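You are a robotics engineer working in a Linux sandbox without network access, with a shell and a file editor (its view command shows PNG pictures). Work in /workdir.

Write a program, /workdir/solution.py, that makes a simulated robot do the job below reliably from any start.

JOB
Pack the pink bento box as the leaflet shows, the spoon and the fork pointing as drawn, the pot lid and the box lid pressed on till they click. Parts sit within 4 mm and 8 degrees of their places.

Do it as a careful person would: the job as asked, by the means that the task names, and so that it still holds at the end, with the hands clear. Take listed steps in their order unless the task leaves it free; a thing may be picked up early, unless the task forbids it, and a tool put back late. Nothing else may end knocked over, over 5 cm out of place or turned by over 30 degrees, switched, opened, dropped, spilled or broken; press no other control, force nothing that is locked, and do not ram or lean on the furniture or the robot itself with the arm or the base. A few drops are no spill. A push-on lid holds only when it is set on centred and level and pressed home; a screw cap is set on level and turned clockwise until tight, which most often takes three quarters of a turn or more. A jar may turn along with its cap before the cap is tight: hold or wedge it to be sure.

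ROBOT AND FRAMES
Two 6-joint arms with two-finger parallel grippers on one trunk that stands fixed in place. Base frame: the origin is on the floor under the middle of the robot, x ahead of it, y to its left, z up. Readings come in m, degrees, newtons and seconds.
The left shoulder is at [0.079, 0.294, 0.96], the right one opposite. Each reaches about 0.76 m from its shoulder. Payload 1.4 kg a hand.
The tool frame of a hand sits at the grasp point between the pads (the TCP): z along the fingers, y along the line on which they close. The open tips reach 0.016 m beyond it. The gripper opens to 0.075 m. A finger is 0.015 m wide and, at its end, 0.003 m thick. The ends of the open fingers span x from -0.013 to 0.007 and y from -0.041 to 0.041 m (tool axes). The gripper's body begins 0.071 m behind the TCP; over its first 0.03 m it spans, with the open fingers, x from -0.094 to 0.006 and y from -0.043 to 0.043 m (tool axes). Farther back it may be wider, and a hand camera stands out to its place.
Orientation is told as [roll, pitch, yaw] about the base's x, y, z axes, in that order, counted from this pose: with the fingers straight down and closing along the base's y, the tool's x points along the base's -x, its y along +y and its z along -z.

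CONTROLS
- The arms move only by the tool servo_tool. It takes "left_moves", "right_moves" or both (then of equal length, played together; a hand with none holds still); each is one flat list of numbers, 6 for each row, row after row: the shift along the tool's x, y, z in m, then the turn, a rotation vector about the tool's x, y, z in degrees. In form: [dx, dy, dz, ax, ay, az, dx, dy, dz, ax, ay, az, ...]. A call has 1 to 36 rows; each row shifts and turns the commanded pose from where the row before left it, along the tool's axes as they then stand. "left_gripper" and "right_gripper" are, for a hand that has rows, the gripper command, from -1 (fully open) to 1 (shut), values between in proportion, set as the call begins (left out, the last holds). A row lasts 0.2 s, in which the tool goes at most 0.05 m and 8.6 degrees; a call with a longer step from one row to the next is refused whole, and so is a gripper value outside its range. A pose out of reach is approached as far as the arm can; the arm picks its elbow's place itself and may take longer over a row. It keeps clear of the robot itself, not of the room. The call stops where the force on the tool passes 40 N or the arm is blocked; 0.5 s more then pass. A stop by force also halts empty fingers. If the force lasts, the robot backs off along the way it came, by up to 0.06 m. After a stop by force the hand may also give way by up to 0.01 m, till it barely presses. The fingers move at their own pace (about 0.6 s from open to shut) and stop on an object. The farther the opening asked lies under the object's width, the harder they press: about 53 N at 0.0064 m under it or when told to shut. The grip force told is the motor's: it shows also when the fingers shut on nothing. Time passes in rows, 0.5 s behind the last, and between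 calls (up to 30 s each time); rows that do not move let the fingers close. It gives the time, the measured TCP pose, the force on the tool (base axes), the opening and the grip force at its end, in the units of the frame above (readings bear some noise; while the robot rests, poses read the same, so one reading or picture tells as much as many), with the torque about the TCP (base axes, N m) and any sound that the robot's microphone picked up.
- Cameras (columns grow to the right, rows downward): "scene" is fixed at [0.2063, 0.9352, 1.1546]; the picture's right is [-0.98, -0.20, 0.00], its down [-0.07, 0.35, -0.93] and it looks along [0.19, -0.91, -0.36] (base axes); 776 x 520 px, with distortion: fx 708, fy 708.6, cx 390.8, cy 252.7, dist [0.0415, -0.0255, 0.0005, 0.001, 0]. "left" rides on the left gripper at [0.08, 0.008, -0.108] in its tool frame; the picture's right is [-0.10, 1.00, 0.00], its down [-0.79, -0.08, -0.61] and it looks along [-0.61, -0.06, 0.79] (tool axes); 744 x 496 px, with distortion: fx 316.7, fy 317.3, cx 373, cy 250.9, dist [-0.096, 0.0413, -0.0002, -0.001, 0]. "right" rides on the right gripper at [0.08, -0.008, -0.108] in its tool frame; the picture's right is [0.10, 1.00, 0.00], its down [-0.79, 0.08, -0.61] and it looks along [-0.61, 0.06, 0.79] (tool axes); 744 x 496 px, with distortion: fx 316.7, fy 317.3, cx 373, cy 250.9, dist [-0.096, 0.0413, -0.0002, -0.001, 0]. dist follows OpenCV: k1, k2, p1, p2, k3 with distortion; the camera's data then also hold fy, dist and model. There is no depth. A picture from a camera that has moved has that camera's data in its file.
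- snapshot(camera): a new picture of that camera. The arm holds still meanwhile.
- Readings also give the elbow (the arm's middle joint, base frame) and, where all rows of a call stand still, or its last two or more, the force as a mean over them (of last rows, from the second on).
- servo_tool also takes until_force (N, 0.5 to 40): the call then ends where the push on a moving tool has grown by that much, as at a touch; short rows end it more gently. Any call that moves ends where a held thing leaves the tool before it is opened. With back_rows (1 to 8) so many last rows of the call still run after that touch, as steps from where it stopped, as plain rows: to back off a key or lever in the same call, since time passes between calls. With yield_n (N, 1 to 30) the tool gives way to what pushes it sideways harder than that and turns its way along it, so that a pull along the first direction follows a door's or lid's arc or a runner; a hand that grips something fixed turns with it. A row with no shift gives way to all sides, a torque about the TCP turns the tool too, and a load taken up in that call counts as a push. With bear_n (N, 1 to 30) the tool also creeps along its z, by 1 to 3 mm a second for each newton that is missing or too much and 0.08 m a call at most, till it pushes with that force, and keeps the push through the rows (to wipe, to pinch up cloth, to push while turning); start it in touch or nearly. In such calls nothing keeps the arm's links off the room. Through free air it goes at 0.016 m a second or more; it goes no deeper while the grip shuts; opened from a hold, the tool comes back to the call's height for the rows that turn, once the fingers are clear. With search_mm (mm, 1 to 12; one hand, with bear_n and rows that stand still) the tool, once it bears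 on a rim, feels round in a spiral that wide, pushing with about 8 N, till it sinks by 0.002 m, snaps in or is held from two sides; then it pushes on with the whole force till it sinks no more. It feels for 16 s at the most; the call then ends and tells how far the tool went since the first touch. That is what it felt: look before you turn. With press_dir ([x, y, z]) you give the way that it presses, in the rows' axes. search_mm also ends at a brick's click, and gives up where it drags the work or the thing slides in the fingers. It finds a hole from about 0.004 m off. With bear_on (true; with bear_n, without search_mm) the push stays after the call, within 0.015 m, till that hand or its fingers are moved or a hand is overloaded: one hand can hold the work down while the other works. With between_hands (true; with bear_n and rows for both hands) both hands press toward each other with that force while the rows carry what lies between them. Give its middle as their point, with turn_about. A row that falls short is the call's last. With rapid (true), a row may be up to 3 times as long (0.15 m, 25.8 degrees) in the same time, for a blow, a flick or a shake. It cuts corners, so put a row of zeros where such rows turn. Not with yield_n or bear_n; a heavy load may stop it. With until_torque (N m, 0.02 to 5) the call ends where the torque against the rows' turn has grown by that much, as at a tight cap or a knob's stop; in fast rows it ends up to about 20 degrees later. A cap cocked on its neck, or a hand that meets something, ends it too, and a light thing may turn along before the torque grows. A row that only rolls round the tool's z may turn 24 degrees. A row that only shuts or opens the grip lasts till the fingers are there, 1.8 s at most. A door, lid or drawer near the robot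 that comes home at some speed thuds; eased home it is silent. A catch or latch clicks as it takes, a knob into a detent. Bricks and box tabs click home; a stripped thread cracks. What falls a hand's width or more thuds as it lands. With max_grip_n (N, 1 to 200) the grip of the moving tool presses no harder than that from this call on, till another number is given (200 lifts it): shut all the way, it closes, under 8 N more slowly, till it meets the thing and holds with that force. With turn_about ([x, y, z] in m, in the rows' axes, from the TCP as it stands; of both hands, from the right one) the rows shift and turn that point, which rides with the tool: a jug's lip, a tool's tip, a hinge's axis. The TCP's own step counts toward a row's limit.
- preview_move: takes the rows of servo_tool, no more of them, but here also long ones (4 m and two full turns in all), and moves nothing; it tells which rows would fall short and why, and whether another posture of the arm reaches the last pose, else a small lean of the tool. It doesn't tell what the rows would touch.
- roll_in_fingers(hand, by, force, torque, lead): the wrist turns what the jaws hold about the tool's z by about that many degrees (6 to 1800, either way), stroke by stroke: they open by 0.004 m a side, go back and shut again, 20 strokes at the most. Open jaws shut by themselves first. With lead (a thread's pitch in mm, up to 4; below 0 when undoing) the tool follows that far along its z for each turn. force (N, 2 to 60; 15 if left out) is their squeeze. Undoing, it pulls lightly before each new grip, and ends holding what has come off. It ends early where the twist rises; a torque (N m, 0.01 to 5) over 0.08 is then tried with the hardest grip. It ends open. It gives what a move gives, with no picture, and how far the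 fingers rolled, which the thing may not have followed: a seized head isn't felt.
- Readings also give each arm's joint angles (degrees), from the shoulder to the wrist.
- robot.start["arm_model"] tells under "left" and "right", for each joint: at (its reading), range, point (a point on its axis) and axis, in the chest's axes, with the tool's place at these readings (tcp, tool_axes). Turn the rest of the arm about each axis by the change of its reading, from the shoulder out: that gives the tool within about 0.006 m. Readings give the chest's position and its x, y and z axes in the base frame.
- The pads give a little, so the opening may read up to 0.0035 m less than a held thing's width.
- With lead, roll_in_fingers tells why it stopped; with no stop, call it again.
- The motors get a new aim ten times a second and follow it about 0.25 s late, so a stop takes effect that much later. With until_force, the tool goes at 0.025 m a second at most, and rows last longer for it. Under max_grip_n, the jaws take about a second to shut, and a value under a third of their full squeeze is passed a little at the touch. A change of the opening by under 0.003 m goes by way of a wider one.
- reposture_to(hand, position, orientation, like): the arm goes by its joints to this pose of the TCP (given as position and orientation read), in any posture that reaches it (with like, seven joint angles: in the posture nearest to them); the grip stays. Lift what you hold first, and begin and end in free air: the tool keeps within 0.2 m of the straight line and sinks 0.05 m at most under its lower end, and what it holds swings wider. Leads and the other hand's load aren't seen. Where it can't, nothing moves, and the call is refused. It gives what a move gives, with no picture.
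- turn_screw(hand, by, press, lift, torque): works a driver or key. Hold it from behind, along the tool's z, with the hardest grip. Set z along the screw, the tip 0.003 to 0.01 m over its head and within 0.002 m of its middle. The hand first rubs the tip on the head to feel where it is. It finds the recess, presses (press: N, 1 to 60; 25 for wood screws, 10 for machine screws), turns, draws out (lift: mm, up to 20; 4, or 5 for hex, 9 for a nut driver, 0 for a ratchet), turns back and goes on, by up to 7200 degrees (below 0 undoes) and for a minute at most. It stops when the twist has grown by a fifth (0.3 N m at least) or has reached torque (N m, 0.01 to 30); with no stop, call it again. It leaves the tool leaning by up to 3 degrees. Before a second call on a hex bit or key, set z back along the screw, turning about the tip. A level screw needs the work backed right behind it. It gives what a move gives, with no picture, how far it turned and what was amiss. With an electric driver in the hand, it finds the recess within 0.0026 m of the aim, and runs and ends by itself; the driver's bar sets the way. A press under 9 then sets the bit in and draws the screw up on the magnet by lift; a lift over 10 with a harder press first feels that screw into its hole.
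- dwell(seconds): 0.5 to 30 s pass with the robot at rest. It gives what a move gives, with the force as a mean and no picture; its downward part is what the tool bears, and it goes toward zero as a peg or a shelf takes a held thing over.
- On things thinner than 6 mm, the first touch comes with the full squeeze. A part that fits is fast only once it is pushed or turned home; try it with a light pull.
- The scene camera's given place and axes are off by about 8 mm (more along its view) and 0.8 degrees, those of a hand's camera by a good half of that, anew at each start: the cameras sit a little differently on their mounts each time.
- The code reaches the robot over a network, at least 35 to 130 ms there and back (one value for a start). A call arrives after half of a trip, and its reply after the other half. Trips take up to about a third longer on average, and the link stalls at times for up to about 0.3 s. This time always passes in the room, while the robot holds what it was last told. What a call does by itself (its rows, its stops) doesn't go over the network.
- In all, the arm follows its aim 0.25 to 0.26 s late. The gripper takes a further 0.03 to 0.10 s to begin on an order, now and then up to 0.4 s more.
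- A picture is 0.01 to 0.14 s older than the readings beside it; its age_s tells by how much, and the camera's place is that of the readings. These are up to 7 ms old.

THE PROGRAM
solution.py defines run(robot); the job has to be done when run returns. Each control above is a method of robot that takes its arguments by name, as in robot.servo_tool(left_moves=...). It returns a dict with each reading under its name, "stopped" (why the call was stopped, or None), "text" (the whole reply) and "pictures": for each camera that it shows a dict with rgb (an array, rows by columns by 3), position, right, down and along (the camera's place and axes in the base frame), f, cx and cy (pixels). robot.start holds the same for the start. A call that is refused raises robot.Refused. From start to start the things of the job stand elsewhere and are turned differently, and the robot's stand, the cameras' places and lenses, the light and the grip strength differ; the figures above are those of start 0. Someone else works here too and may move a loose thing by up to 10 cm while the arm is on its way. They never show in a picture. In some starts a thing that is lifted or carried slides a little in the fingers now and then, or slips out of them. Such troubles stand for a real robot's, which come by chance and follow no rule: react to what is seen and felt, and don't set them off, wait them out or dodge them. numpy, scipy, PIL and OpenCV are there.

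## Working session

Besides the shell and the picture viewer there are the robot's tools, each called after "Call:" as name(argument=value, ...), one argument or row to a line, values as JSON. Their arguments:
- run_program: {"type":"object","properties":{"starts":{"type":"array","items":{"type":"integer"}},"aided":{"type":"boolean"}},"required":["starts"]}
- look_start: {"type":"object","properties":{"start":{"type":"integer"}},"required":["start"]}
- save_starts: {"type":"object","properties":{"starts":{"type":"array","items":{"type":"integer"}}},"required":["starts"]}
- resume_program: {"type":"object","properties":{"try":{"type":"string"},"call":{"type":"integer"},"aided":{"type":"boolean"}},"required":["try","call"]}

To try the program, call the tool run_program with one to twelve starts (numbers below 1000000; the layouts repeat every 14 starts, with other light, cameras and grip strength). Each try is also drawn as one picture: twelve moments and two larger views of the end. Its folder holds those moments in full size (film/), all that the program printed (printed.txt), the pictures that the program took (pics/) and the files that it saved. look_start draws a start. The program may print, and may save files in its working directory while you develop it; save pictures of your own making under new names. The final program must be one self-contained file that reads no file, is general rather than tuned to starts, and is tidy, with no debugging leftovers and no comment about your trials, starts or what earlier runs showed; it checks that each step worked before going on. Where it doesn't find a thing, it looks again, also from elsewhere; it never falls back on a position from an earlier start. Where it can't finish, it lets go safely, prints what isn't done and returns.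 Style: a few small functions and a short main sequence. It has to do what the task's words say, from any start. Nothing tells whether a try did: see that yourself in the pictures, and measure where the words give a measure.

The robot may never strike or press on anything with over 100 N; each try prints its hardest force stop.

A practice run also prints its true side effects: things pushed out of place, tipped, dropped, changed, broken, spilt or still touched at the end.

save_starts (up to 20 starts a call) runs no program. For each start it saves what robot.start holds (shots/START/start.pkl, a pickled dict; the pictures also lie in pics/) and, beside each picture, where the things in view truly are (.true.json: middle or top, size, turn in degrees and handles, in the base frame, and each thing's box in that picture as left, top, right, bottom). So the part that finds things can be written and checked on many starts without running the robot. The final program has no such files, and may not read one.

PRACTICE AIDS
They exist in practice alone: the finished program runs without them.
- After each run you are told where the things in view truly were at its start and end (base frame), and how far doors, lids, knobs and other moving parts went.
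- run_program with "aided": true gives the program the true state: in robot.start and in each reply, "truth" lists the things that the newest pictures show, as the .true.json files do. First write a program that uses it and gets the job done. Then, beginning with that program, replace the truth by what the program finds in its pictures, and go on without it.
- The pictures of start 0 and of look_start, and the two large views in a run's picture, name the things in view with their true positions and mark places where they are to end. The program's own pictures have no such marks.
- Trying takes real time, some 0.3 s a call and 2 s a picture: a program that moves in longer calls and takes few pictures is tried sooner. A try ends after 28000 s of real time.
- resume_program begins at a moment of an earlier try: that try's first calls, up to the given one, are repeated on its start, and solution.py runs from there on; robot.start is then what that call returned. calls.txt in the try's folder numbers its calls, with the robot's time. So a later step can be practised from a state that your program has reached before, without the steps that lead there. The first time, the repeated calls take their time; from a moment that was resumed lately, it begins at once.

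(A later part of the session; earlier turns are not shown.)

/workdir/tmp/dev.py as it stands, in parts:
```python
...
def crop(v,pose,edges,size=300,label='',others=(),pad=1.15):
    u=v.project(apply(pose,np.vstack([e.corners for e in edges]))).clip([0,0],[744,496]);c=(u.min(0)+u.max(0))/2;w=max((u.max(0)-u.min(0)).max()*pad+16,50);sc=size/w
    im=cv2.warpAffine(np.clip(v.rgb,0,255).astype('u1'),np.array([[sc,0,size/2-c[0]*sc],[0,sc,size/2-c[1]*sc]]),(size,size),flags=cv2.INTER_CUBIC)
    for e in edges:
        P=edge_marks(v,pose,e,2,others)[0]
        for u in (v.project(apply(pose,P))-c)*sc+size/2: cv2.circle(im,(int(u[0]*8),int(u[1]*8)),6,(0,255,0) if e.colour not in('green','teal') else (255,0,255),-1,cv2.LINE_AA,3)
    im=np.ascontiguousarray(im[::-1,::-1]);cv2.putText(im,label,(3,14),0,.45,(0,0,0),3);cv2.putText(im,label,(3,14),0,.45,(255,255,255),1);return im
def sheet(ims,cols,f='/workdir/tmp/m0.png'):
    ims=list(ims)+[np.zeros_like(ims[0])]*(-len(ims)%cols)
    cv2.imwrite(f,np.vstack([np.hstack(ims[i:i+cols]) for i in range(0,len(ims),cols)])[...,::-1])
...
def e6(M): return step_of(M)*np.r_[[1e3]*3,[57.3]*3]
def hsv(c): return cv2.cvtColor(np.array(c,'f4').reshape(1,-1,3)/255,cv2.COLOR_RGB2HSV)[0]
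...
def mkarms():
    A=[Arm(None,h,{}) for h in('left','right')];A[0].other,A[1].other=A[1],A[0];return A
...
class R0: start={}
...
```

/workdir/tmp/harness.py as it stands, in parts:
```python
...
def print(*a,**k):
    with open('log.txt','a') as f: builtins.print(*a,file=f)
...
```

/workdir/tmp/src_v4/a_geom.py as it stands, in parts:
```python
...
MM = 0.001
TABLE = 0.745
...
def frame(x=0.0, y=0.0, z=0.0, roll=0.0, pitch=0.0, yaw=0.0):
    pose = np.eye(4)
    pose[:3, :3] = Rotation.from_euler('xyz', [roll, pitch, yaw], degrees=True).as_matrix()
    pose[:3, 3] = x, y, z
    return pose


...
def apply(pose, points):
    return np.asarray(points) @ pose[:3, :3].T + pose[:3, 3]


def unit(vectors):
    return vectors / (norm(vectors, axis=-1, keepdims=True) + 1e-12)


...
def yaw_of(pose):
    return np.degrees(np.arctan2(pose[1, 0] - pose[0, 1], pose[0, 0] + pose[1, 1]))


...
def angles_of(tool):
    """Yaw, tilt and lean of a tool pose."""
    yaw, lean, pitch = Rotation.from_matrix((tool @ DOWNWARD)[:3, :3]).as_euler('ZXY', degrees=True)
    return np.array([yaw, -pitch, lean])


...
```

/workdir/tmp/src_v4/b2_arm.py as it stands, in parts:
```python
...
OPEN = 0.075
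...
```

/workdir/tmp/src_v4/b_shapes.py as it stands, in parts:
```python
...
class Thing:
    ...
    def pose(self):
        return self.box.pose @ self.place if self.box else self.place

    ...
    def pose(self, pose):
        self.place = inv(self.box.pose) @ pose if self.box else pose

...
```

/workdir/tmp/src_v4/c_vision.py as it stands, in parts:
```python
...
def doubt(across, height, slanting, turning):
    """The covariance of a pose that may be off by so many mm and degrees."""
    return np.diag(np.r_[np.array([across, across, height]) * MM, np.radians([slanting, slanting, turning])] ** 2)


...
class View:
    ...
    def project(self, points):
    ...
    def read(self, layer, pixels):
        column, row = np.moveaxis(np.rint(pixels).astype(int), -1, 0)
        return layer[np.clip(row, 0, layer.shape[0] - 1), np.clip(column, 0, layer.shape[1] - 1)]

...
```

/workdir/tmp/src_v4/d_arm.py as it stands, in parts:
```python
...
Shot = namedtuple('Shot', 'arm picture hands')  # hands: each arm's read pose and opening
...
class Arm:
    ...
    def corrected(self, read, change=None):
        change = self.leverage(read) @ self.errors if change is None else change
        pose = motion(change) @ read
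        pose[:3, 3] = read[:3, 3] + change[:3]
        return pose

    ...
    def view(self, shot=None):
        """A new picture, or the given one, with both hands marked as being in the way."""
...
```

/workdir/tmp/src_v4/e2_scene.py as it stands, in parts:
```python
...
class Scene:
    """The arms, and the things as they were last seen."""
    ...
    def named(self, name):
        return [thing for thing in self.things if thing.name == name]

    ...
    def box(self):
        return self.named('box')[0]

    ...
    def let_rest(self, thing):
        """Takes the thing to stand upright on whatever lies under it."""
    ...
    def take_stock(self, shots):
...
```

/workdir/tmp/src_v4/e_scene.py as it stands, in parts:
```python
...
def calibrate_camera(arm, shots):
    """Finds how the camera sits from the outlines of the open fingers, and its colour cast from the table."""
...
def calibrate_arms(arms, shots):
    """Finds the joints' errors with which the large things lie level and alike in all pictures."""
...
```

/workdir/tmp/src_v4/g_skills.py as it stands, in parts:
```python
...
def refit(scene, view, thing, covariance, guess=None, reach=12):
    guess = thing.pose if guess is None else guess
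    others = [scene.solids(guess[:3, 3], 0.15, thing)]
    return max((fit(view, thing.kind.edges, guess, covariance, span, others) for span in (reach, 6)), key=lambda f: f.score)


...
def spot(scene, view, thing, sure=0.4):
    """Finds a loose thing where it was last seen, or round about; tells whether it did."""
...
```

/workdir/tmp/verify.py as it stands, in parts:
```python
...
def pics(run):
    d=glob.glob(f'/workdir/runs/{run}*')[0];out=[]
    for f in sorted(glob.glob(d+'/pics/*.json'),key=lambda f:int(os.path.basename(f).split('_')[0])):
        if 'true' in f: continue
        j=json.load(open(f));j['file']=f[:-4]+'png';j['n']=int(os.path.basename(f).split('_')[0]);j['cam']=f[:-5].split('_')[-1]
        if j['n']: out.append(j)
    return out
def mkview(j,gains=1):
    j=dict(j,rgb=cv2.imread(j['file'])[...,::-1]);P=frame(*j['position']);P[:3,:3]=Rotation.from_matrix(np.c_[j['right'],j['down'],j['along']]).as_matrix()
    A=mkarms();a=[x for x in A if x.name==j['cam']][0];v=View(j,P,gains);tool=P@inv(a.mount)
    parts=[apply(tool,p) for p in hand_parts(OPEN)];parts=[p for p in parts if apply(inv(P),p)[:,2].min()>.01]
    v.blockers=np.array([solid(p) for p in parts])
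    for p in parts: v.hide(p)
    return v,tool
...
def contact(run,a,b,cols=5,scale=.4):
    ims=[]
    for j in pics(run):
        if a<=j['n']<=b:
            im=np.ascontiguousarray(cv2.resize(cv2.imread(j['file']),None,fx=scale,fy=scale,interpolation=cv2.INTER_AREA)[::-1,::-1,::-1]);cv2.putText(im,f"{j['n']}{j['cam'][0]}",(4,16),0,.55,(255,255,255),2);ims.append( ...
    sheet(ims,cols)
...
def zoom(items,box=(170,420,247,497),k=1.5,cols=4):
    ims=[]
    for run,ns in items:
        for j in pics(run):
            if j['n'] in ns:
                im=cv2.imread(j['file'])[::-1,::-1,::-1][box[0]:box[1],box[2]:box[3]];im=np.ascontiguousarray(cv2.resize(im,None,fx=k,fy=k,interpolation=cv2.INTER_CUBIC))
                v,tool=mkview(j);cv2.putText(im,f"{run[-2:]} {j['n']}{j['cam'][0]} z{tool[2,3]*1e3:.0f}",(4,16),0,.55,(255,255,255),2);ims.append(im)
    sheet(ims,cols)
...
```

Call:
run_program(
  starts=[103,104,105,106,107,113,115,116],
)

```text
start 103: the program ran to its end; ended at 954 s after 620 calls; force stops 0; side effects: none; picture: runs/058_start103/film.png
truly, at the start (base frame, m): pink bento box middle [0.577, -0.098, 0.774], turned 85.0 degrees; long white divider middle [0.473, 0.227, 0.767], turned 98.0 degrees; short teal divider middle [0.636, 0.117, 0.767], turned -90.0 degrees; rice roll middle [0.417, -0.123, 0.759], turned -88.0 degrees; rice roll middle [0.55, 0.379, 0.759], turned -174.0 degrees; rice roll middle [0.538, 0.192, 0.763], turned 104.0 degrees; rice roll middle [0.401, 0.279, 0.763], turned -15.0 degrees; yellow fluted cup middle [0.697, 0.175, 0.756], turned -135.0 degrees; cherry tomato middle [0.72, 0.257, 0.757], turned -133.0 degrees; white sauce pot middle [0.344, 0.075, 0.755], turned 170.0 degrees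; cream cutlery deck middle [0.448, -0.317, 0.757], turned -90.0 degrees; blue baby spoon middle [0.448, -0.443, 0.755], turned -180.0 degrees; orange baby fork middle [0.594, -0.443, 0.755], turned -180.0 degrees; green pot lid middle [0.501, 0.072, 0.758], turned -69.0 degrees; teal bento lid middle [0.594, -0.317, 0.762], turned -90.0 degrees; yellow tray middle [0.521, -0.345, 0.751], turned -90.0 degrees
truly, at the end (base frame, m): pink bento box middle [0.439, -0.054, 0.774], turned -178.0 degrees; long white divider middle [0.439, -0.054, 0.767], turned 92.0 degrees; short teal divider middle [0.395, -0.056, 0.767], turned 2.0 degrees; rice roll middle [0.461, -0.026, 0.763], turned 2.0 degrees; rice roll middle [0.501, -0.024, 0.763], turned -153.0 degrees; rice roll middle [0.462, -0.08, 0.763], turned 101.0 degrees; rice roll middle [0.504, -0.081, 0.763], turned 73.0 degrees; yellow fluted cup middle [0.395, -0.027, 0.76], turned -73.0 degrees; cherry tomato middle [0.393, -0.027, 0.764], turned 157.0 degrees; white sauce pot middle [0.397, -0.085, 0.759], turned 47.0 degrees; cream cutlery deck middle [0.439, -0.054, 0.793], turned 2.0 degrees; orange baby fork middle [0.438, -0.024, 0.795], turned -178.0 degrees; green pot lid middle [0.397, -0.085, 0.772], turned -74.0 degrees; teal bento lid middle [0.439, -0.054, 0.809], turned 2.0 degrees; yellow tray middle [0.521, -0.345, 0.751], turned -90.0 degrees; blue tray middle [0.515, 0.179, 0.752], turned -83.0 degrees
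Trying again: the box is not where it was.
Trying again: the short divider does not slip in.
Trying again: the short divider does not slip in.
Trying again: the roll is not where it was.
The box is packed and closed.

start 104: the program ran to its end; ended at 818 s after 510 calls; force stops 0; side effects: none; picture: runs/058_start104/film.png
truly, at the start (base frame, m): pink bento box middle [0.529, -0.064, 0.774], turned -157.0 degrees; long white divider middle [0.52, 0.375, 0.763], turned -155.0 degrees; short teal divider middle [0.586, 0.117, 0.767], turned -90.0 degrees; rice roll middle [0.436, 0.076, 0.763], turned 140.0 degrees; rice roll middle [0.365, -0.161, 0.759], turned 64.0 degrees; rice roll middle [0.35, 0.197, 0.763], turned 83.0 degrees; rice roll middle [0.525, 0.129, 0.763], turned 26.0 degrees; yellow fluted cup middle [0.334, 0.391, 0.756], turned 135.0 degrees; cherry tomato middle [0.593, 0.234, 0.761], turned 26.0 degrees; white sauce pot middle [0.667, 0.187, 0.755], turned 16.0 degrees; cream cutlery deck middle [0.398, -0.317, 0.757], turned -90.0 degrees; blue baby spoon middle [0.345, -0.486, 0.751], turned 2.0 degrees; orange baby fork middle [0.534, -0.497, 0.751], turned 179.0 degrees; green pot lid middle [0.426, 0.37, 0.753], turned -2.0 degrees; teal bento lid middle [0.544, -0.317, 0.762], turned -90.0 degrees; yellow tray middle [0.471, -0.345, 0.751], turned -90.0 degrees
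truly, at the end (base frame, m): pink bento box middle [0.4, -0.054, 0.774], turned -180.0 degrees; long white divider middle [0.401, -0.054, 0.767], turned 90.0 degrees; short teal divider middle [0.357, -0.054, 0.767], turned 1.0 degrees; rice roll middle [0.422, -0.029, 0.763], turned 69.0 degrees; rice roll middle [0.421, -0.08, 0.763], turned -35.0 degrees; rice roll middle [0.464, -0.027, 0.763], turned 17.0 degrees; rice roll middle [0.464, -0.08, 0.763], turned 14.0 degrees; yellow fluted cup middle [0.357, -0.028, 0.76], turned 45.0 degrees; cherry tomato middle [0.356, -0.025, 0.764], turned -93.0 degrees; white sauce pot middle [0.356, -0.081, 0.759], turned -72.0 degrees; cream cutlery deck middle [0.4, -0.053, 0.793], turned 0.0 degrees; blue baby spoon middle [0.4, -0.083, 0.795], turned -180.0 degrees; orange baby fork middle [0.401, -0.023, 0.795], turned -179.0 degrees; green pot lid middle [0.356, -0.081, 0.772], turned -101.0 degrees; teal bento lid middle [0.4, -0.054, 0.809], turned 1.0 degrees; yellow tray middle [0.471, -0.345, 0.751], turned -90.0 degrees
Trying again: the spoon was not gripped.
The box is packed and closed.

start 105: the program ran to its end; ended at 916 s after 577 calls; force stops 0; side effects: none; picture: runs/058_start105/film.png
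truly, at the start (base frame, m): pink bento box middle [0.563, -0.043, 0.774], turned 75.0 degrees; long white divider middle [0.432, 0.059, 0.763], turned 56.0 degrees; short teal divider middle [0.586, 0.167, 0.767], turned -90.0 degrees; rice roll middle [0.356, 0.413, 0.759], turned 62.0 degrees; rice roll middle [0.549, 0.165, 0.763], turned -174.0 degrees; rice roll middle [0.479, 0.248, 0.763], turned -78.0 degrees; rice roll middle [0.516, 0.322, 0.763], turned -36.0 degrees; yellow fluted cup middle [0.713, 0.322, 0.756], turned -153.0 degrees; cherry tomato middle [0.428, 0.253, 0.761], turned 104.0 degrees; white sauce pot middle [0.303, 0.291, 0.755], turned -156.0 degrees; cream cutlery deck middle [0.398, -0.267, 0.757], turned -90.0 degrees; blue baby spoon middle [0.344, -0.457, 0.751], turned -176.0 degrees; orange baby fork middle [0.544, -0.393, 0.755], turned -180.0 degrees; green pot lid middle [0.676, 0.237, 0.753], turned -60.0 degrees; teal bento lid middle [0.544, -0.267, 0.762], turned -90.0 degrees; blue tray middle [0.471, 0.235, 0.752], turned -90.0 degrees
truly, at the end (base frame, m): pink bento box middle [0.395, -0.076, 0.774], turned 179.0 degrees; long white divider middle [0.395, -0.077, 0.767], turned 89.0 degrees; short teal divider middle [0.352, -0.076, 0.767], turned -1.0 degrees; rice roll middle [0.459, -0.049, 0.763], turned 121.0 degrees; rice roll middle [0.419, -0.104, 0.763], turned 171.0 degrees; rice roll middle [0.416, -0.051, 0.763], turned -70.0 degrees; rice roll middle [0.458, -0.106, 0.763], turned -67.0 degrees; yellow fluted cup middle [0.352, -0.046, 0.76], turned -146.0 degrees; cherry tomato middle [0.351, -0.045, 0.764], turned 4.0 degrees; white sauce pot middle [0.351, -0.103, 0.759], turned -77.0 degrees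; cream cutlery deck middle [0.396, -0.076, 0.793], turned 179.0 degrees; blue baby spoon middle [0.394, -0.105, 0.795], turned 179.0 degrees; orange baby fork middle [0.396, -0.046, 0.795], turned 179.0 degrees; green pot lid middle [0.351, -0.103, 0.772], turned -131.0 degrees; teal bento lid middle [0.395, -0.076, 0.809], turned 180.0 degrees; yellow tray middle [0.471, -0.295, 0.751], turned -90.0 degrees
Trying again: the roll is not where it was.
Trying again: the hand has met something over the roll.
The box is packed and closed.

start 106: the program ran to its end; ended at 970 s after 624 calls; force stops 0; side effects: none; picture: runs/058_start106/film.png
truly, at the start (base frame, m): pink bento box middle [0.372, -0.049, 0.774], turned 90.0 degrees; long white divider middle [0.634, 0.257, 0.763], turned -147.0 degrees; short teal divider middle [0.536, 0.167, 0.767], turned -90.0 degrees; rice roll middle [0.469, 0.144, 0.763], turned 160.0 degrees; rice roll middle [0.52, 0.079, 0.759], turned 78.0 degrees; rice roll middle [0.272, 0.066, 0.759], turned -39.0 degrees; rice roll middle [0.669, 0.352, 0.759], turned -8.0 degrees; yellow fluted cup middle [0.481, 0.448, 0.756], turned -83.0 degrees; cherry tomato middle [0.374, 0.079, 0.757], turned -175.0 degrees; white sauce pot middle [0.403, 0.427, 0.755], turned 144.0 degrees; cream cutlery deck middle [0.348, -0.267, 0.757], turned -90.0 degrees; blue baby spoon middle [0.348, -0.393, 0.755], turned -180.0 degrees; orange baby fork middle [0.246, -0.396, 0.751], turned -81.0 degrees; green pot lid middle [0.231, 0.219, 0.753], turned -125.0 degrees; teal bento lid middle [0.494, -0.267, 0.762], turned -90.0 degrees; blue tray middle [0.421, 0.235, 0.752], turned -90.0 degrees
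truly, at the end (base frame, m): pink bento box middle [0.39, -0.007, 0.774], turned -180.0 degrees; long white divider middle [0.39, -0.007, 0.767], turned 90.0 degrees; short teal divider middle [0.347, -0.007, 0.767], turned 1.0 degrees; rice roll middle [0.453, -0.036, 0.763], turned 150.0 degrees; rice roll middle [0.412, 0.019, 0.763], turned 149.0 degrees; rice roll middle [0.411, -0.034, 0.763], turned 11.0 degrees; rice roll middle [0.455, 0.021, 0.763], turned 12.0 degrees; yellow fluted cup middle [0.347, 0.021, 0.76], turned -112.0 degrees; cherry tomato middle [0.346, 0.022, 0.764], turned -145.0 degrees; white sauce pot middle [0.344, -0.035, 0.759], turned 55.0 degrees; cream cutlery deck middle [0.391, -0.007, 0.793], turned -180.0 degrees; blue baby spoon middle [0.39, -0.036, 0.795], turned -179.0 degrees; orange baby fork middle [0.391, 0.022, 0.795], turned -180.0 degrees; green pot lid middle [0.344, -0.035, 0.772], turned 174.0 degrees; teal bento lid middle [0.39, -0.007, 0.809], turned -179.0 degrees; yellow tray middle [0.421, -0.295, 0.751], turned -90.0 degrees
Trying again: the long divider does not slip in.
Trying again: the fork does not slip in.
The box is packed and closed.

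start 107: the program ran to its end; ended at 894 s after 586 calls; force stops 0; side effects: none; picture: runs/058_start107/film.png
truly, at the start (base frame, m): pink bento box middle [0.537, -0.069, 0.774], turned 16.0 degrees; long white divider middle [0.453, 0.201, 0.767], turned 53.0 degrees; short teal divider middle [0.586, 0.117, 0.767], turned -90.0 degrees; rice roll middle [0.413, 0.389, 0.759], turned 159.0 degrees; rice roll middle [0.719, 0.302, 0.759], turned 15.0 degrees; rice roll middle [0.477, 0.109, 0.763], turned -51.0 degrees; yellow fluted cup middle [0.328, -0.141, 0.756], turned 13.0 degrees; cherry tomato middle [0.339, 0.379, 0.757], turned 33.0 degrees; white sauce pot middle [0.473, 0.401, 0.755], turned 159.0 degrees; cream cutlery deck middle [0.407, -0.289, 0.757], turned -93.0 degrees; blue baby spoon middle [0.401, -0.415, 0.755], turned 178.0 degrees; orange baby fork middle [0.547, -0.421, 0.755], turned 178.0 degrees; green pot lid middle [0.358, -0.005, 0.753], turned 117.0 degrees; teal bento lid middle [0.553, -0.295, 0.762], turned -93.0 degrees; yellow tray middle [0.479, -0.32, 0.751], turned -93.0 degrees
truly, at the end (base frame, m): pink bento box middle [0.411, -0.058, 0.774], turned -179.0 degrees; long white divider middle [0.412, -0.059, 0.767], turned -89.0 degrees; short teal divider middle [0.369, -0.059, 0.767], turned 0.0 degrees; rice roll middle [0.475, -0.085, 0.763], turned 71.0 degrees; rice roll middle [0.475, -0.03, 0.763], turned -94.0 degrees; rice roll middle [0.432, -0.031, 0.763], turned 99.0 degrees; rice roll middle [0.433, -0.085, 0.763], turned -63.0 degrees; yellow fluted cup middle [0.368, -0.032, 0.76], turned 34.0 degrees; cherry tomato middle [0.367, -0.033, 0.764], turned -126.0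 degrees; white sauce pot middle [0.366, -0.088, 0.759], turned 66.0 degrees; cream cutlery deck middle [0.412, -0.058, 0.793], turned -179.0 degrees; blue baby spoon middle [0.41, -0.088, 0.795], turned -179.0 degrees; orange baby fork middle [0.413, -0.028, 0.795], turned -179.0 degrees; green pot lid middle [0.366, -0.088, 0.772], turned 157.0 degrees; teal bento lid middle [0.411, -0.058, 0.809], turned -179.0 degrees; yellow tray middle [0.479, -0.32, 0.751], turned -93.0 degrees
The box is packed and closed.

start 113: the program ran to its end; ended at 921 s after 608 calls; force stops 0; side effects: none; picture: runs/058_start113/film.png
truly, at the start (base frame, m): pink bento box middle [0.521, 0.071, 0.774], turned 38.0 degrees; long white divider middle [0.69, 0.357, 0.763], turned 66.0 degrees; short teal divider middle [0.586, 0.267, 0.767], turned -90.0 degrees; rice roll middle [0.545, 0.242, 0.763], turned -152.0 degrees; rice roll middle [0.3, 0.285, 0.759], turned 70.0 degrees; rice roll middle [0.346, 0.041, 0.759], turned 158.0 degrees; rice roll middle [0.543, 0.309, 0.763], turned -65.0 degrees; yellow fluted cup middle [0.466, 0.558, 0.756], turned 155.0 degrees; cherry tomato middle [0.446, 0.331, 0.761], turned 104.0 degrees; white sauce pot middle [0.3, 0.354, 0.755], turned 171.0 degrees; cream cutlery deck middle [0.404, -0.16, 0.757], turned -87.0 degrees; blue baby spoon middle [0.409, -0.286, 0.755], turned -177.0 degrees; orange baby fork middle [0.555, -0.279, 0.755], turned -177.0 degrees; green pot lid middle [0.38, 0.558, 0.753], turned -22.0 degrees; teal bento lid middle [0.55, -0.153, 0.762], turned -87.0 degrees; yellow tray middle [0.478, -0.184, 0.751], turned -87.0 degrees
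truly, at the end (base frame, m): pink bento box middle [0.404, 0.052, 0.774], turned 179.0 degrees; cream cutlery deck middle [0.404, 0.052, 0.793], turned 179.0 degrees; blue baby spoon middle [0.401, 0.022, 0.795], turned 179.0 degrees; orange baby fork middle [0.404, 0.082, 0.795], turned 178.0 degrees; teal bento lid middle [0.404, 0.052, 0.809], turned 178.0 degrees; blue tray middle [0.471, 0.335, 0.752], turned -90.0 degrees; yellow tray middle [0.478, -0.184, 0.751], turned -87.0 degrees
The box is packed and closed.

start 115: the program ran to its end; ended at 359 s after 169 calls; force stops 0; side effects: none; picture: runs/058_start115/film.png
truly, at the start (base frame, m): pink bento box middle [0.501, -0.09, 0.774], turned 147.0 degrees; long white divider middle [0.669, 0.192, 0.763], turned -99.0 degrees; short teal divider middle [0.586, 0.117, 0.767], turned -90.0 degrees; rice roll middle [0.506, 0.292, 0.763], turned -135.0 degrees; rice roll middle [0.568, 0.394, 0.759], turned 82.0 degrees; rice roll middle [0.506, 0.161, 0.763], turned 174.0 degrees; rice roll middle [0.322, 0.362, 0.759], turned 5.0 degrees; yellow fluted cup middle [0.534, 0.088, 0.76], turned -55.0 degrees; cherry tomato middle [0.341, -0.141, 0.757], turned 115.0 degrees; white sauce pot middle [0.495, 0.371, 0.755], turned -154.0 degrees; cream cutlery deck middle [0.398, -0.317, 0.757], turned -90.0 degrees; blue baby spoon middle [0.398, -0.443, 0.755], turned -180.0 degrees; orange baby fork middle [0.634, -0.481, 0.751], turned -159.0 degrees; green pot lid middle [0.405, 0.364, 0.753], turned -154.0 degrees; teal bento lid middle [0.544, -0.317, 0.762], turned -90.0 degrees; blue tray middle [0.471, 0.185, 0.752], turned -90.0 degrees
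truly, at the end (base frame, m): pink bento box middle [0.413, -0.054, 0.774], turned -180.0 degrees; long white divider middle [0.693, 0.189, 0.75], turned -85.0 degrees; short teal divider middle [0.586, 0.117, 0.767], turned -90.0 degrees; rice roll middle [0.506, 0.292, 0.763], turned -135.0 degrees; rice roll middle [0.568, 0.394, 0.759], turned 82.0 degrees; rice roll middle [0.506, 0.161, 0.763], turned 174.0 degrees; rice roll middle [0.322, 0.362, 0.759], turned 5.0 degrees; yellow fluted cup middle [0.534, 0.088, 0.76], turned -55.0 degrees; cherry tomato middle [0.419, 0.249, 0.761], turned -145.0 degrees; white sauce pot middle [0.495, 0.371, 0.755], turned -154.0 degrees; cream cutlery deck middle [0.398, -0.317, 0.757], turned -90.0 degrees; blue baby spoon middle [0.398, -0.443, 0.755], turned -180.0 degrees; orange baby fork middle [0.634, -0.481, 0.751], turned -159.0 degrees; green pot lid middle [0.405, 0.364, 0.753], turned -154.0 degrees; teal bento lid middle [0.544, -0.317, 0.762], turned -90.0 degrees; yellow tray middle [0.471, -0.345, 0.751], turned -90.0 degrees
Trying again: the long divider is not where it was.
Trying again: the long divider was not gripped.
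Trying again: the long divider is not where it was.
Trying again: the long divider is not where it was.
Trying again: the long divider is not where it was.
Trying again: the long divider is not where it was.
Trying again: the long divider is not where it was.
Trying again: the long divider is not where it was.
Stopped: the long divider could not be brought to its place. Not packed: long divider, short divider, roll, roll, roll, roll, pot, cup, pot lid, tomato, deck, fork, spoon, lid

start 116: the program ran to its end; ended at 1028 s after 678 calls; force stops 0; side effects: none; picture: runs/058_start116/film.png
truly, at the start (base frame, m): pink bento box middle [0.507, 0.064, 0.774], turned 86.0 degrees; long white divider middle [0.698, 0.408, 0.763], turned -83.0 degrees; short teal divider middle [0.586, 0.267, 0.767], turned -90.0 degrees; rice roll middle [0.42, 0.51, 0.759], turned 172.0 degrees; rice roll middle [0.365, 0.265, 0.763], turned -80.0 degrees; rice roll middle [0.353, 0.037, 0.759], turned 92.0 degrees; rice roll middle [0.53, 0.412, 0.763], turned 179.0 degrees; yellow fluted cup middle [0.395, 0.112, 0.756], turned -31.0 degrees; cherry tomato middle [0.617, 0.085, 0.757], turned 1.0 degrees; white sauce pot middle [0.317, 0.513, 0.755], turned -177.0 degrees; cream cutlery deck middle [0.398, -0.167, 0.757], turned -90.0 degrees; blue baby spoon middle [0.398, -0.293, 0.755], turned -180.0 degrees; orange baby fork middle [0.582, -0.347, 0.751], turned -10.0 degrees; green pot lid middle [0.474, 0.4, 0.757], turned -77.0 degrees; teal bento lid middle [0.544, -0.167, 0.762], turned -90.0 degrees; blue tray middle [0.471, 0.335, 0.752], turned -90.0 degrees
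truly, at the end (base frame, m): pink bento box middle [0.42, 0.04, 0.774], turned -177.0 degrees; cream cutlery deck middle [0.421, 0.04, 0.793], turned -177.0 degrees; blue baby spoon middle [0.42, 0.011, 0.795], turned -177.0 degrees; orange baby fork middle [0.419, 0.071, 0.795], turned -177.0 degrees; teal bento lid middle [0.42, 0.04, 0.809], turned -177.0 degrees; blue tray middle [0.471, 0.335, 0.752], turned -90.0 degrees; yellow tray middle [0.471, -0.195, 0.751], turned -90.0 degrees
Trying again: the pot lid does not click.
Trying again: the pot lid does not click.
Trying again: the pot lid has met something.
The box is packed and closed.
```

```bash
cd /workdir/tmp; export OMP_NUM_THREADS=1 OPENBLAS_NUM_THREADS=1; python verify.py 058_start103 058_start104 058_start105 058_start106 058_start107 058_start113 058_start116; cp m0.png m1.png; python - <<'E'
exec(open('verify.py').read().split('def measure')[0])
for j in pics('058_start115'):
    if j['n']>30:
        v,t=mkview(j);print(j['n'],j['cam'],(t[:3,3]*1e3).round(),np.round(angles_of(t)))
contact('058_start115',70,125,cols=4,scale=.5)
E
```

```text
058_start103 638: fork 1.3/0° spoon 0.9/0° | 552: roll 0.6 roll 1.6 roll 2.1 roll 1.3 cup 1.5 potlid 0.9 tomato 1.2
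058_start104 524: fork 2.0/-0° spoon 2.0/0° | 398: roll 2.7 roll 2.4 roll 1.0 roll 1.7 cup 1.4 potlid 2.3 tomato 1.3
058_start105 595: fork 1.0/-0° spoon 1.7/0° | 509: roll 2.1 roll 2.2 roll 1.3 roll 0.6 cup 1.3 potlid 1.4 tomato 2.8
058_start106 642: fork 1.5/-0° spoon 1.3/1° | 519: roll 1.4 roll 1.4 roll 2.0 roll 2.1 cup 0.4 potlid 2.9 tomato 2.4
058_start107 
058_start113 625: fork 1.7/-1° spoon 0.4/-0° | 517: roll 1.3 roll 2.3 roll 1.3 roll 2.0 cup 0.8 potlid 2.2 tomato 2.0
058_start116 699: fork 1.7/-1° spoon 2.0/0° | 584: roll 1.6 roll 2.5 roll 2.1 roll 1.4 cup 1.6 potlid 1.5 tomato 2.1
33 right [458. -81. 906.] [55. 11. -0.]
35 right [ 395. -249.  999.] [75. 10. -1.]
38 right [ 278. -149. 1022.] [35.  3.  0.]
42 left [ 345. -127.  834.] [-98.  22.  -1.]
46 left [ 347. -131.  779.] [-98.  22.  -2.]
56 left [411. 250. 796.] [ 2. 22.  1.]
60 left [415. 250. 790.] [ 2. 22.  1.]
74 right [ 478. -145.  865.] [-33.  19.  -1.]
78 right [ 480. -146.  811.] [-33.  18.  -2.]
86 right [ 427. -117.  838.] [-1. 19. -1.]
91 right [ 423. -115.  826.] [ 0. 18. -1.]
104 left [577. 233. 849.] [-97.  20.  30.]
107 left [664. 222. 830.] [-97.  20.  31.]
112 left [671. 221. 777.] [-98.  19.  32.]
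116 left [512. 208. 875.] [-11.   1.   2.]
119 left [569. 165. 854.] [ 81.  21. -32.]
121 left [657. 149. 835.] [ 82.  21. -32.]
125 left [661. 161. 783.] [ 82.  21. -33.]
133 left [513. 221. 875.] [-8.  1.  1.]
136 left [579. 216. 859.] [-88.  13.  26.]
138 left [667. 217. 837.] [-89.  13.  25.]
145 left [517. 223. 881.] [-9.  2.  1.]
147 left [581. 216. 850.] [-85.  34.  24.]
150 left [675. 221. 835.] [-86.  34.  24.]
156 left [515. 219. 883.] [-9.  3.  2.]
159 left [436. 233. 962.] [-9.  2.  1.]
161 left [576. 219. 848.] [-87.  14.  38.]
163 left [666. 223. 830.] [-87.  14.  38.]
167 left [512. 217. 880.] [-10.   2.   2.]
169 left [584. 211. 856.] [-84.   4.  33.]
171 left [672. 217. 830.] [-85.   3.  32.]
176 left [510. 222. 878.] [-9.  2.  2.]
179 left [586. 219. 851.] [-85.  39.  38.]
181 left [672. 222. 830.] [-86.  39.  38.]
185 left [511. 217. 881.] [-10.   2.   2.]
188 left [583. 160. 853.] [ 93.   6. -32.]
190 left [672. 163. 829.] [ 93.   7. -32.]
194 left [682. 158. 778.] [ 96.   7. -33.]
197 left [510. 212. 874.] [-9.  1.  1.]
200 left [435. 227. 965.] [-10.   2.   1.]
```

View /workdir/tmp/m0.png

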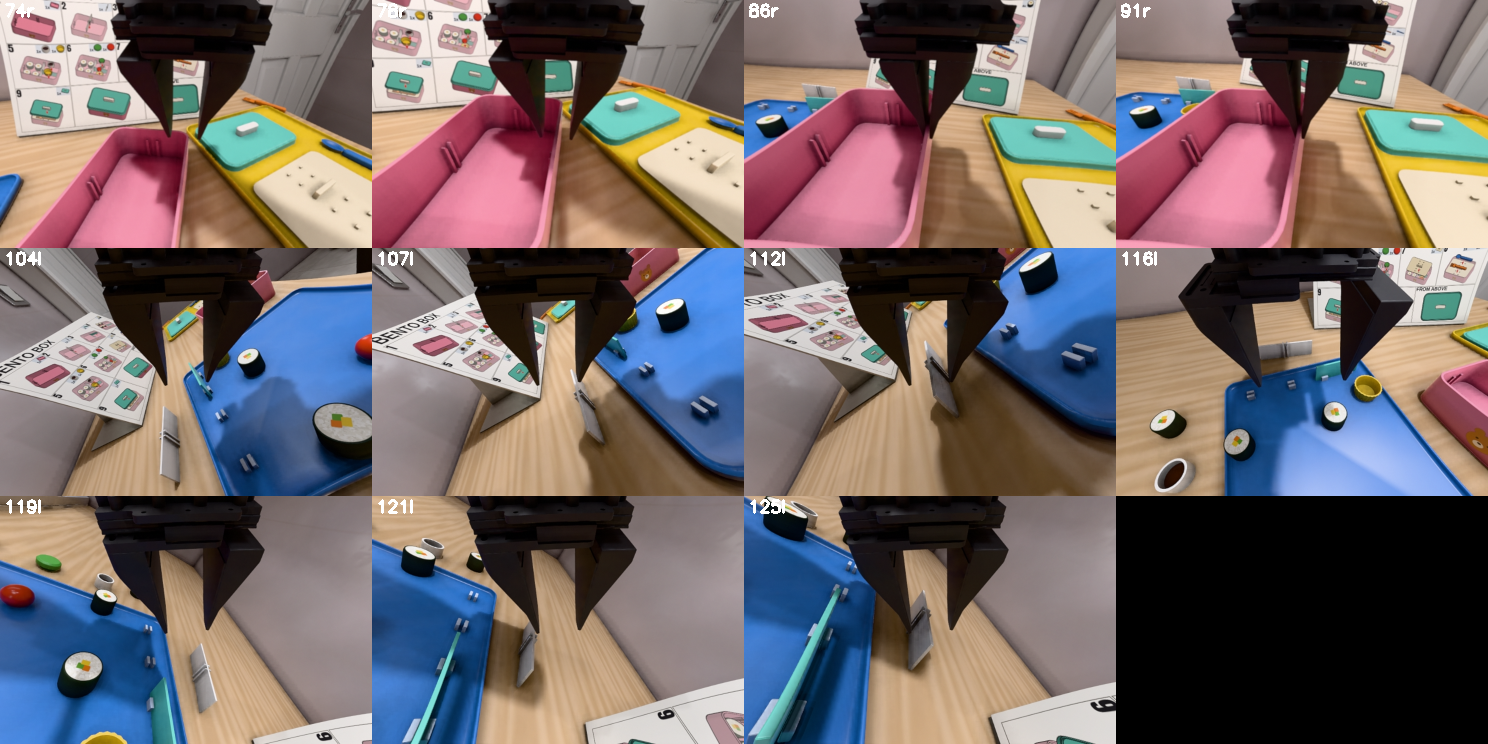

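```bash
cd /workdir/tmp; export OMP_NUM_THREADS=1 OPENBLAS_NUM_THREADS=1; python - <<'E'
exec(open('verify.py').read().split('def measure')[0])
zoom([('058_start115',[104,107,112,116,119,121,125,133,136,138,194,197])],box=(150,450,230,530),k=1.25,cols=4)
E
sed -n 98,130p ../runs/058_start115/calls.txt | tr '\n' ';'
```

```text
98 191.1 s servo_tool;99 191.2 s snapshot;100 192.4 s servo_tool;101 193.4 s servo_tool;102 194.4 s servo_tool;103 194.5 s snapshot;104 195.7 s servo_tool;105 196.7 s servo_tool;106 198.8 s servo_tool;107 200.0 s servo_tool;108 201.2 s servo_tool;109 206.5 s servo_tool;110 206.6 s snapshot;111 216.9 s servo_tool;112 217.0 s snapshot;113 220.4 s servo_tool;114 220.5 s snapshot;115 224.6 s servo_tool;116 225.4 s servo_tool;117 226.2 s servo_tool;118 227.0 s servo_tool;119 234.3 s servo_tool;120 234.4 s snapshot;121 245.8 s servo_tool;122 245.9 s snapshot;123 249.1 s servo_tool;124 249.2 s snapshot;125 252.1 s servo_tool;126 252.9 s servo_tool;127 253.8 s servo_tool;128 260.8 s servo_tool;129 261.7 s servo_tool;130 261.8 s snapshot;Traceback (most recent call last):
  File "<stdin>", line 2, in <module>
NameError: name 'zoom' is not defined
```

View /workdir/tmp/m0.png

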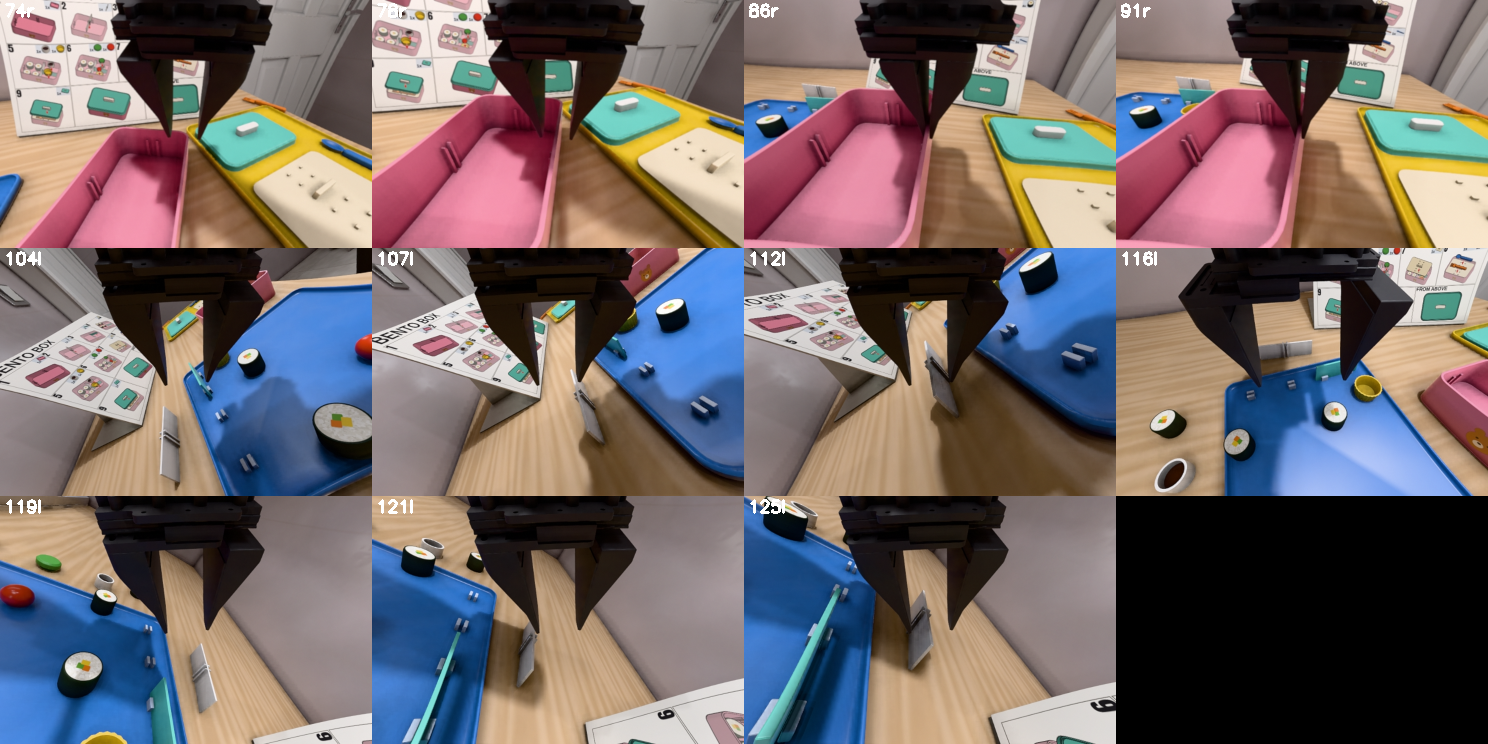

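```bash
cd /workdir/tmp; export OMP_NUM_THREADS=1 OPENBLAS_NUM_THREADS=1; python - <<'E'
from verify import *
zoom([('058_start115',[104,107,112,116,119,121,125,133,136,138,194,197])],box=(150,450,230,530),k=1.25,cols=4)
E
cmp ../solution.py final_v4.py && echo same; awk '$1>=88 && $1<=122' ../runs/058_start115/calls.txt | tr '\n' ';'
```

```text
same
88 166.2 s snapshot;89 167.3 s servo_tool;90 168.5 s servo_tool;91 169.6 s servo_tool;92 169.7 s snapshot;93 171.3 s servo_tool;94 177.6 s servo_tool;95 177.8 s snapshot;96 188.5 s servo_tool;97 188.6 s snapshot;98 191.1 s servo_tool;99 191.2 s snapshot;100 192.4 s servo_tool;101 193.4 s servo_tool;102 194.4 s servo_tool;103 194.5 s snapshot;104 195.7 s servo_tool;105 196.7 s servo_tool;106 198.8 s servo_tool;107 200.0 s servo_tool;108 201.2 s servo_tool;109 206.5 s servo_tool;110 206.6 s snapshot;111 216.9 s servo_tool;112 217.0 s snapshot;113 220.4 s servo_tool;114 220.5 s snapshot;115 224.6 s servo_tool;116 225.4 s servo_tool;117 226.2 s servo_tool;118 227.0 s servo_tool;119 234.3 s servo_tool;120 234.4 s snapshot;121 245.8 s servo_tool;122 245.9 s snapshot;
```

View /workdir/tmp/m0.png

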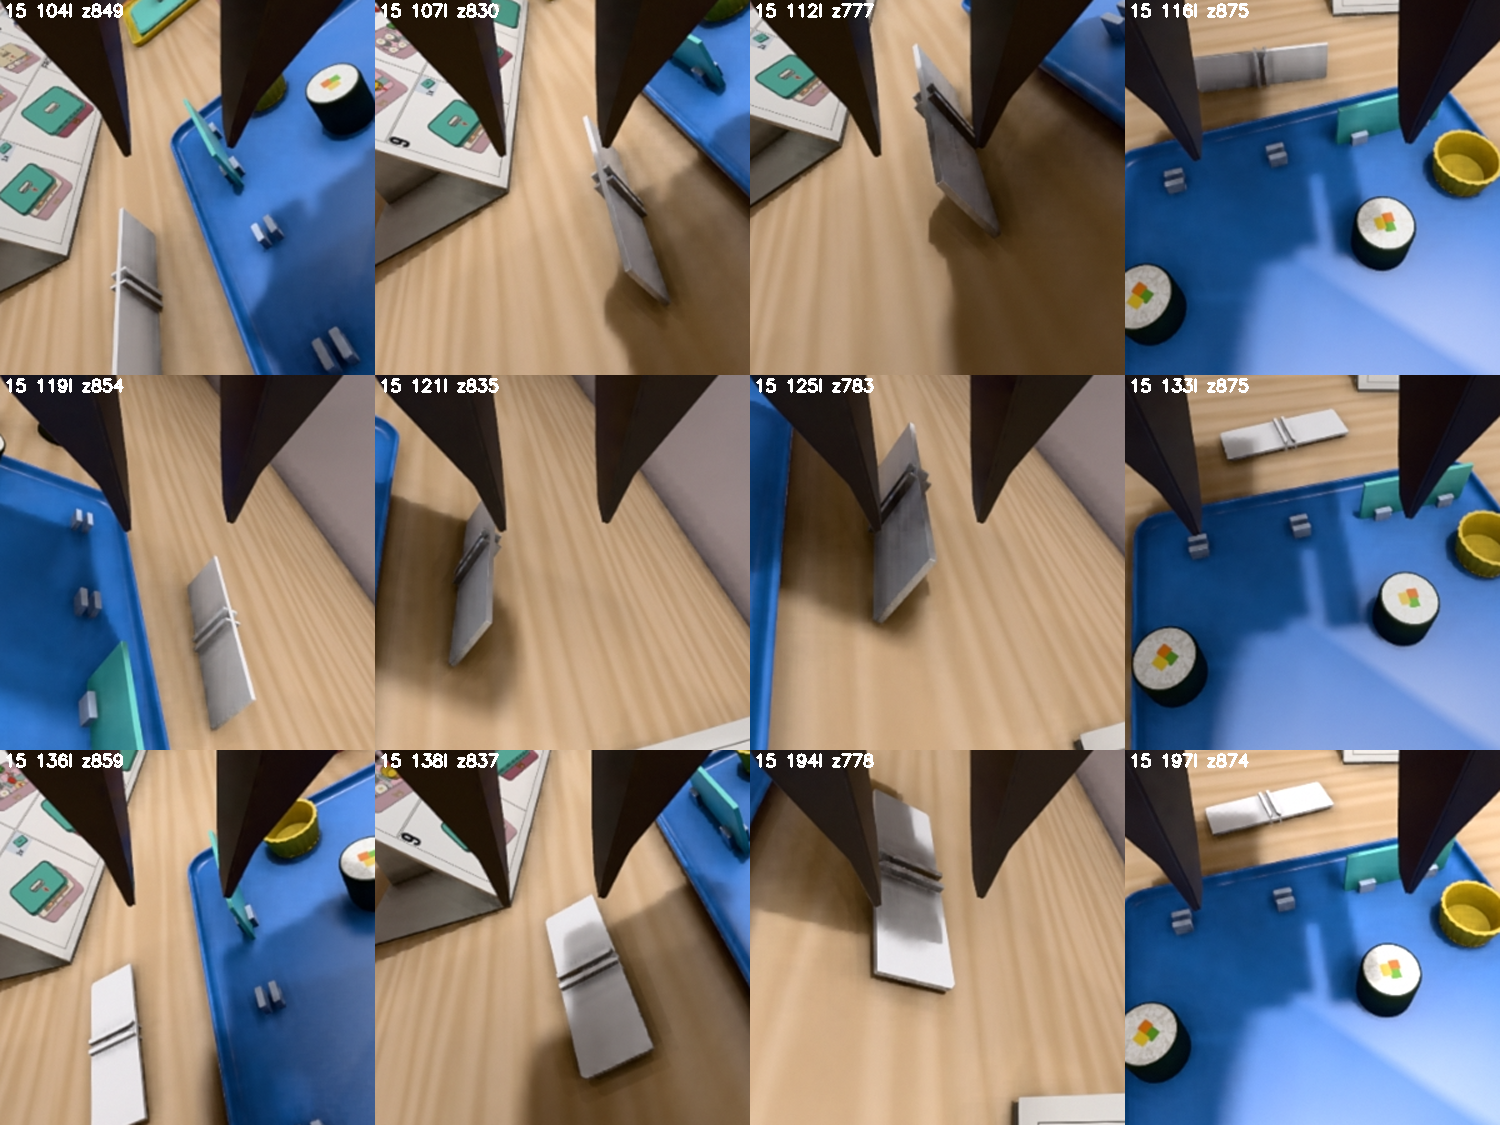

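```bash
cd /workdir/tmp; export OMP_NUM_THREADS=1 OPENBLAS_NUM_THREADS=1; cat > replay.py <<'E'
from verify import *
def shots_of(run,sc):
    out={};nominal=mkarms()
    for j in pics(run):
        P=frame(*j['position']);P[:3,:3]=Rotation.from_matrix(np.c_[j['right'],j['down'],j['along']]).as_matrix()
        k=j['cam']=='right';a=sc.arms[k]
        out[j['n']]=Shot(a,dict(j,rgb=cv2.imread(j['file'])[...,::-1]),{a:(P@inv(nominal[k].mount),OPEN)})
    return out
def calibrated(run):
    sc=Scene(R0);S=shots_of(run,sc);first=list(S.values())[:14]
    for a in sc.arms: calibrate_camera(a,[s for s in first if s.arm is a])
    calibrate_arms(sc.arms,first);sc.take_stock(first)
    return sc,S
def vw(s,opening): return s.arm.view(s._replace(hands={s.arm:(s.hands[s.arm][0],opening)}))
E
cat > q61.py <<'E'
from replay import *
sc,S=calibrated('058_start115');t=sc.named('long divider')[0];print('survey',t.pose[:3,3]*1e3,yaw_of(t.pose));ims=[]
sc.box.pose=frame(.413,-.054,TABLE,yaw=180)
for n,sure in ((104,.4),(107,.4),(112,.27),(116,.4),(119,.4),(121,.4),(125,.27)):
    s=S[n];v=vw(s,OPEN if n==116 else .036);before=t.pose
    f=refit(sc,v,t,doubt(6,2,.5,4));ok=spot(sc,v,t,sure);tool=s.arm.corrected(s.hands[s.arm][0])
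    print(n,ok,'score %.2f seen %.2f'%(f.score,f.seen),'edge-on %.2f'%unit((inv(before)@v.pose)[:3,3])[1],t.pose[:3,3]*1e3,round(yaw_of(t.pose),1),'moved',e6(inv(before)@t.pose),'tcp',(inv(t.pose)@tool)[:3,3]*1e3)
    pts=apply(t.pose,[(x*MM,0,z*MM) for x in(-45,-25,25,45) for z in(10,26)]);print('    hsv',hsv(v.read(v.rgb,v.project(pts))).T[1:].round(2).tolist())
    ims.append(crop(v,t.pose,t.kind.edges,370,str(n)))
    if n==116: sc.let_rest(t)
sheet(ims,4)
E
python q61.py
```

```text
survey [667.91 189.82 745.  ] 81.41213015613239
104 True score 0.90 seen 1.00 edge-on 0.49 [673.83 188.86 742.37] 81.4 moved [-0.07 -5.99 -2.63  0.16 -0.29 -0.04] tcp [ 29.7  101.61 119.11]
    hsv [[0.15000000596046448, 0.14000000059604645, 0.17000000178813934, 0.15000000596046448, 0.18000000715255737, 0.17000000178813934, 0.1899999976158142, 0.18000000715255737], [0.5299999713897705, 0.6399999856948853, 0.5, 0.6100000143051147, 0.5099999904632568, 0.6100000143051147, 0.5299999713897705, 0.6100000143051147]]
107 True score 0.84 seen 0.95 edge-on 0.22 [672.   189.14 742.37] 80.8 moved [-0.    1.85 -0.   -0.5  -0.   -0.53] tcp [32.11 13.07 98.28]
    hsv [[0.20999999344348907, 0.15000000596046448, 0.20999999344348907, 0.1899999976158142, 0.1899999976158142, 0.1599999964237213, 0.20000000298023224, 0.17000000178813934], [0.6700000166893005, 0.75, 0.6600000262260437, 0.6800000071525574, 0.47999998927116394, 0.49000000953674316, 0.41999998688697815, 0.4699999988079071]]
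112 True score 0.67 seen 1.00 edge-on 0.21 [672.75 174.19 736.66] 80.5 moved [-14.67  -3.08  -5.66  -0.41   0.53  -0.36] tcp [46.08  8.93 50.96]
    hsv [[0.18000000715255737, 0.09000000357627869, 0.2199999988079071, 0.10999999940395355, 0.23000000417232513, 0.1899999976158142, 0.23000000417232513, 0.18000000715255737], [0.6399999856948853, 0.6499999761581421, 0.3100000023841858, 0.5400000214576721, 0.3199999928474426, 0.3199999928474426, 0.3100000023841858, 0.3499999940395355]]
116 True score 0.91 seen 0.94 edge-on 0.72 [673.65 191.34 740.14] 80.1 moved [17.05  1.91  3.57  0.24  0.06 -0.36] tcp [-12.95 160.98 136.06]
    hsv [[0.14000000059604645, 0.12999999523162842, 0.1599999964237213, 0.14000000059604645, 0.14000000059604645, 0.14000000059604645, 0.1599999964237213, 0.14000000059604645], [0.5099999904632568, 0.6499999761581421, 0.4699999988079071, 0.6200000047683716, 0.3400000035762787, 0.44999998807907104, 0.3400000035762787, 0.4399999976158142]]
119 True score 0.93 seen 1.00 edge-on 0.53 [671.19 190.61 744.38] 80.8 moved [-1.14  2.29 -0.62  0.02  0.14  0.68] tcp [-44.78  98.94 119.11]
    hsv [[0.1599999964237213, 0.12999999523162842, 0.15000000596046448, 0.14000000059604645, 0.18000000715255737, 0.1599999964237213, 0.17000000178813934, 0.15000000596046448], [0.550000011920929, 0.6299999952316284, 0.5299999713897705, 0.6299999952316284, 0.5199999809265137, 0.6200000047683716, 0.5199999809265137, 0.6200000047683716]]
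121 True score 0.86 seen 0.78 edge-on 0.25 [671.64 194.22 742.88] 81.2 moved [ 3.63  0.13 -1.49 -0.24 -0.32  0.39] tcp [-48.73   9.56 100.42]
    hsv [[0.10999999940395355, 0.10000000149011612, 0.12999999523162842, 0.07999999821186066, 0.15000000596046448, 0.18000000715255737, 0.20999999344348907, 0.49000000953674316], [0.4099999964237213, 0.46000000834465027, 0.38999998569488525, 0.44999998807907104, 0.3799999952316284, 0.5, 0.4399999976158142, 0.14000000059604645]]
125 True score 0.82 seen 0.83 edge-on 0.30 [671.8  192.75 742.24] 81.2 moved [-1.42 -0.38 -0.64  0.18 -0.04  0.02] tcp [-34.34   8.09  48.6 ]
    hsv [[0.11999999731779099, 0.07999999821186066, 0.11999999731779099, 0.11999999731779099, 0.2199999988079071, 0.18000000715255737, 0.23999999463558197, 0.1899999976158142], [0.36000001430511475, 0.38999998569488525, 0.33000001311302185, 0.33000001311302185, 0.4399999976158142, 0.46000000834465027, 0.49000000953674316, 0.47999998927116394]]
```

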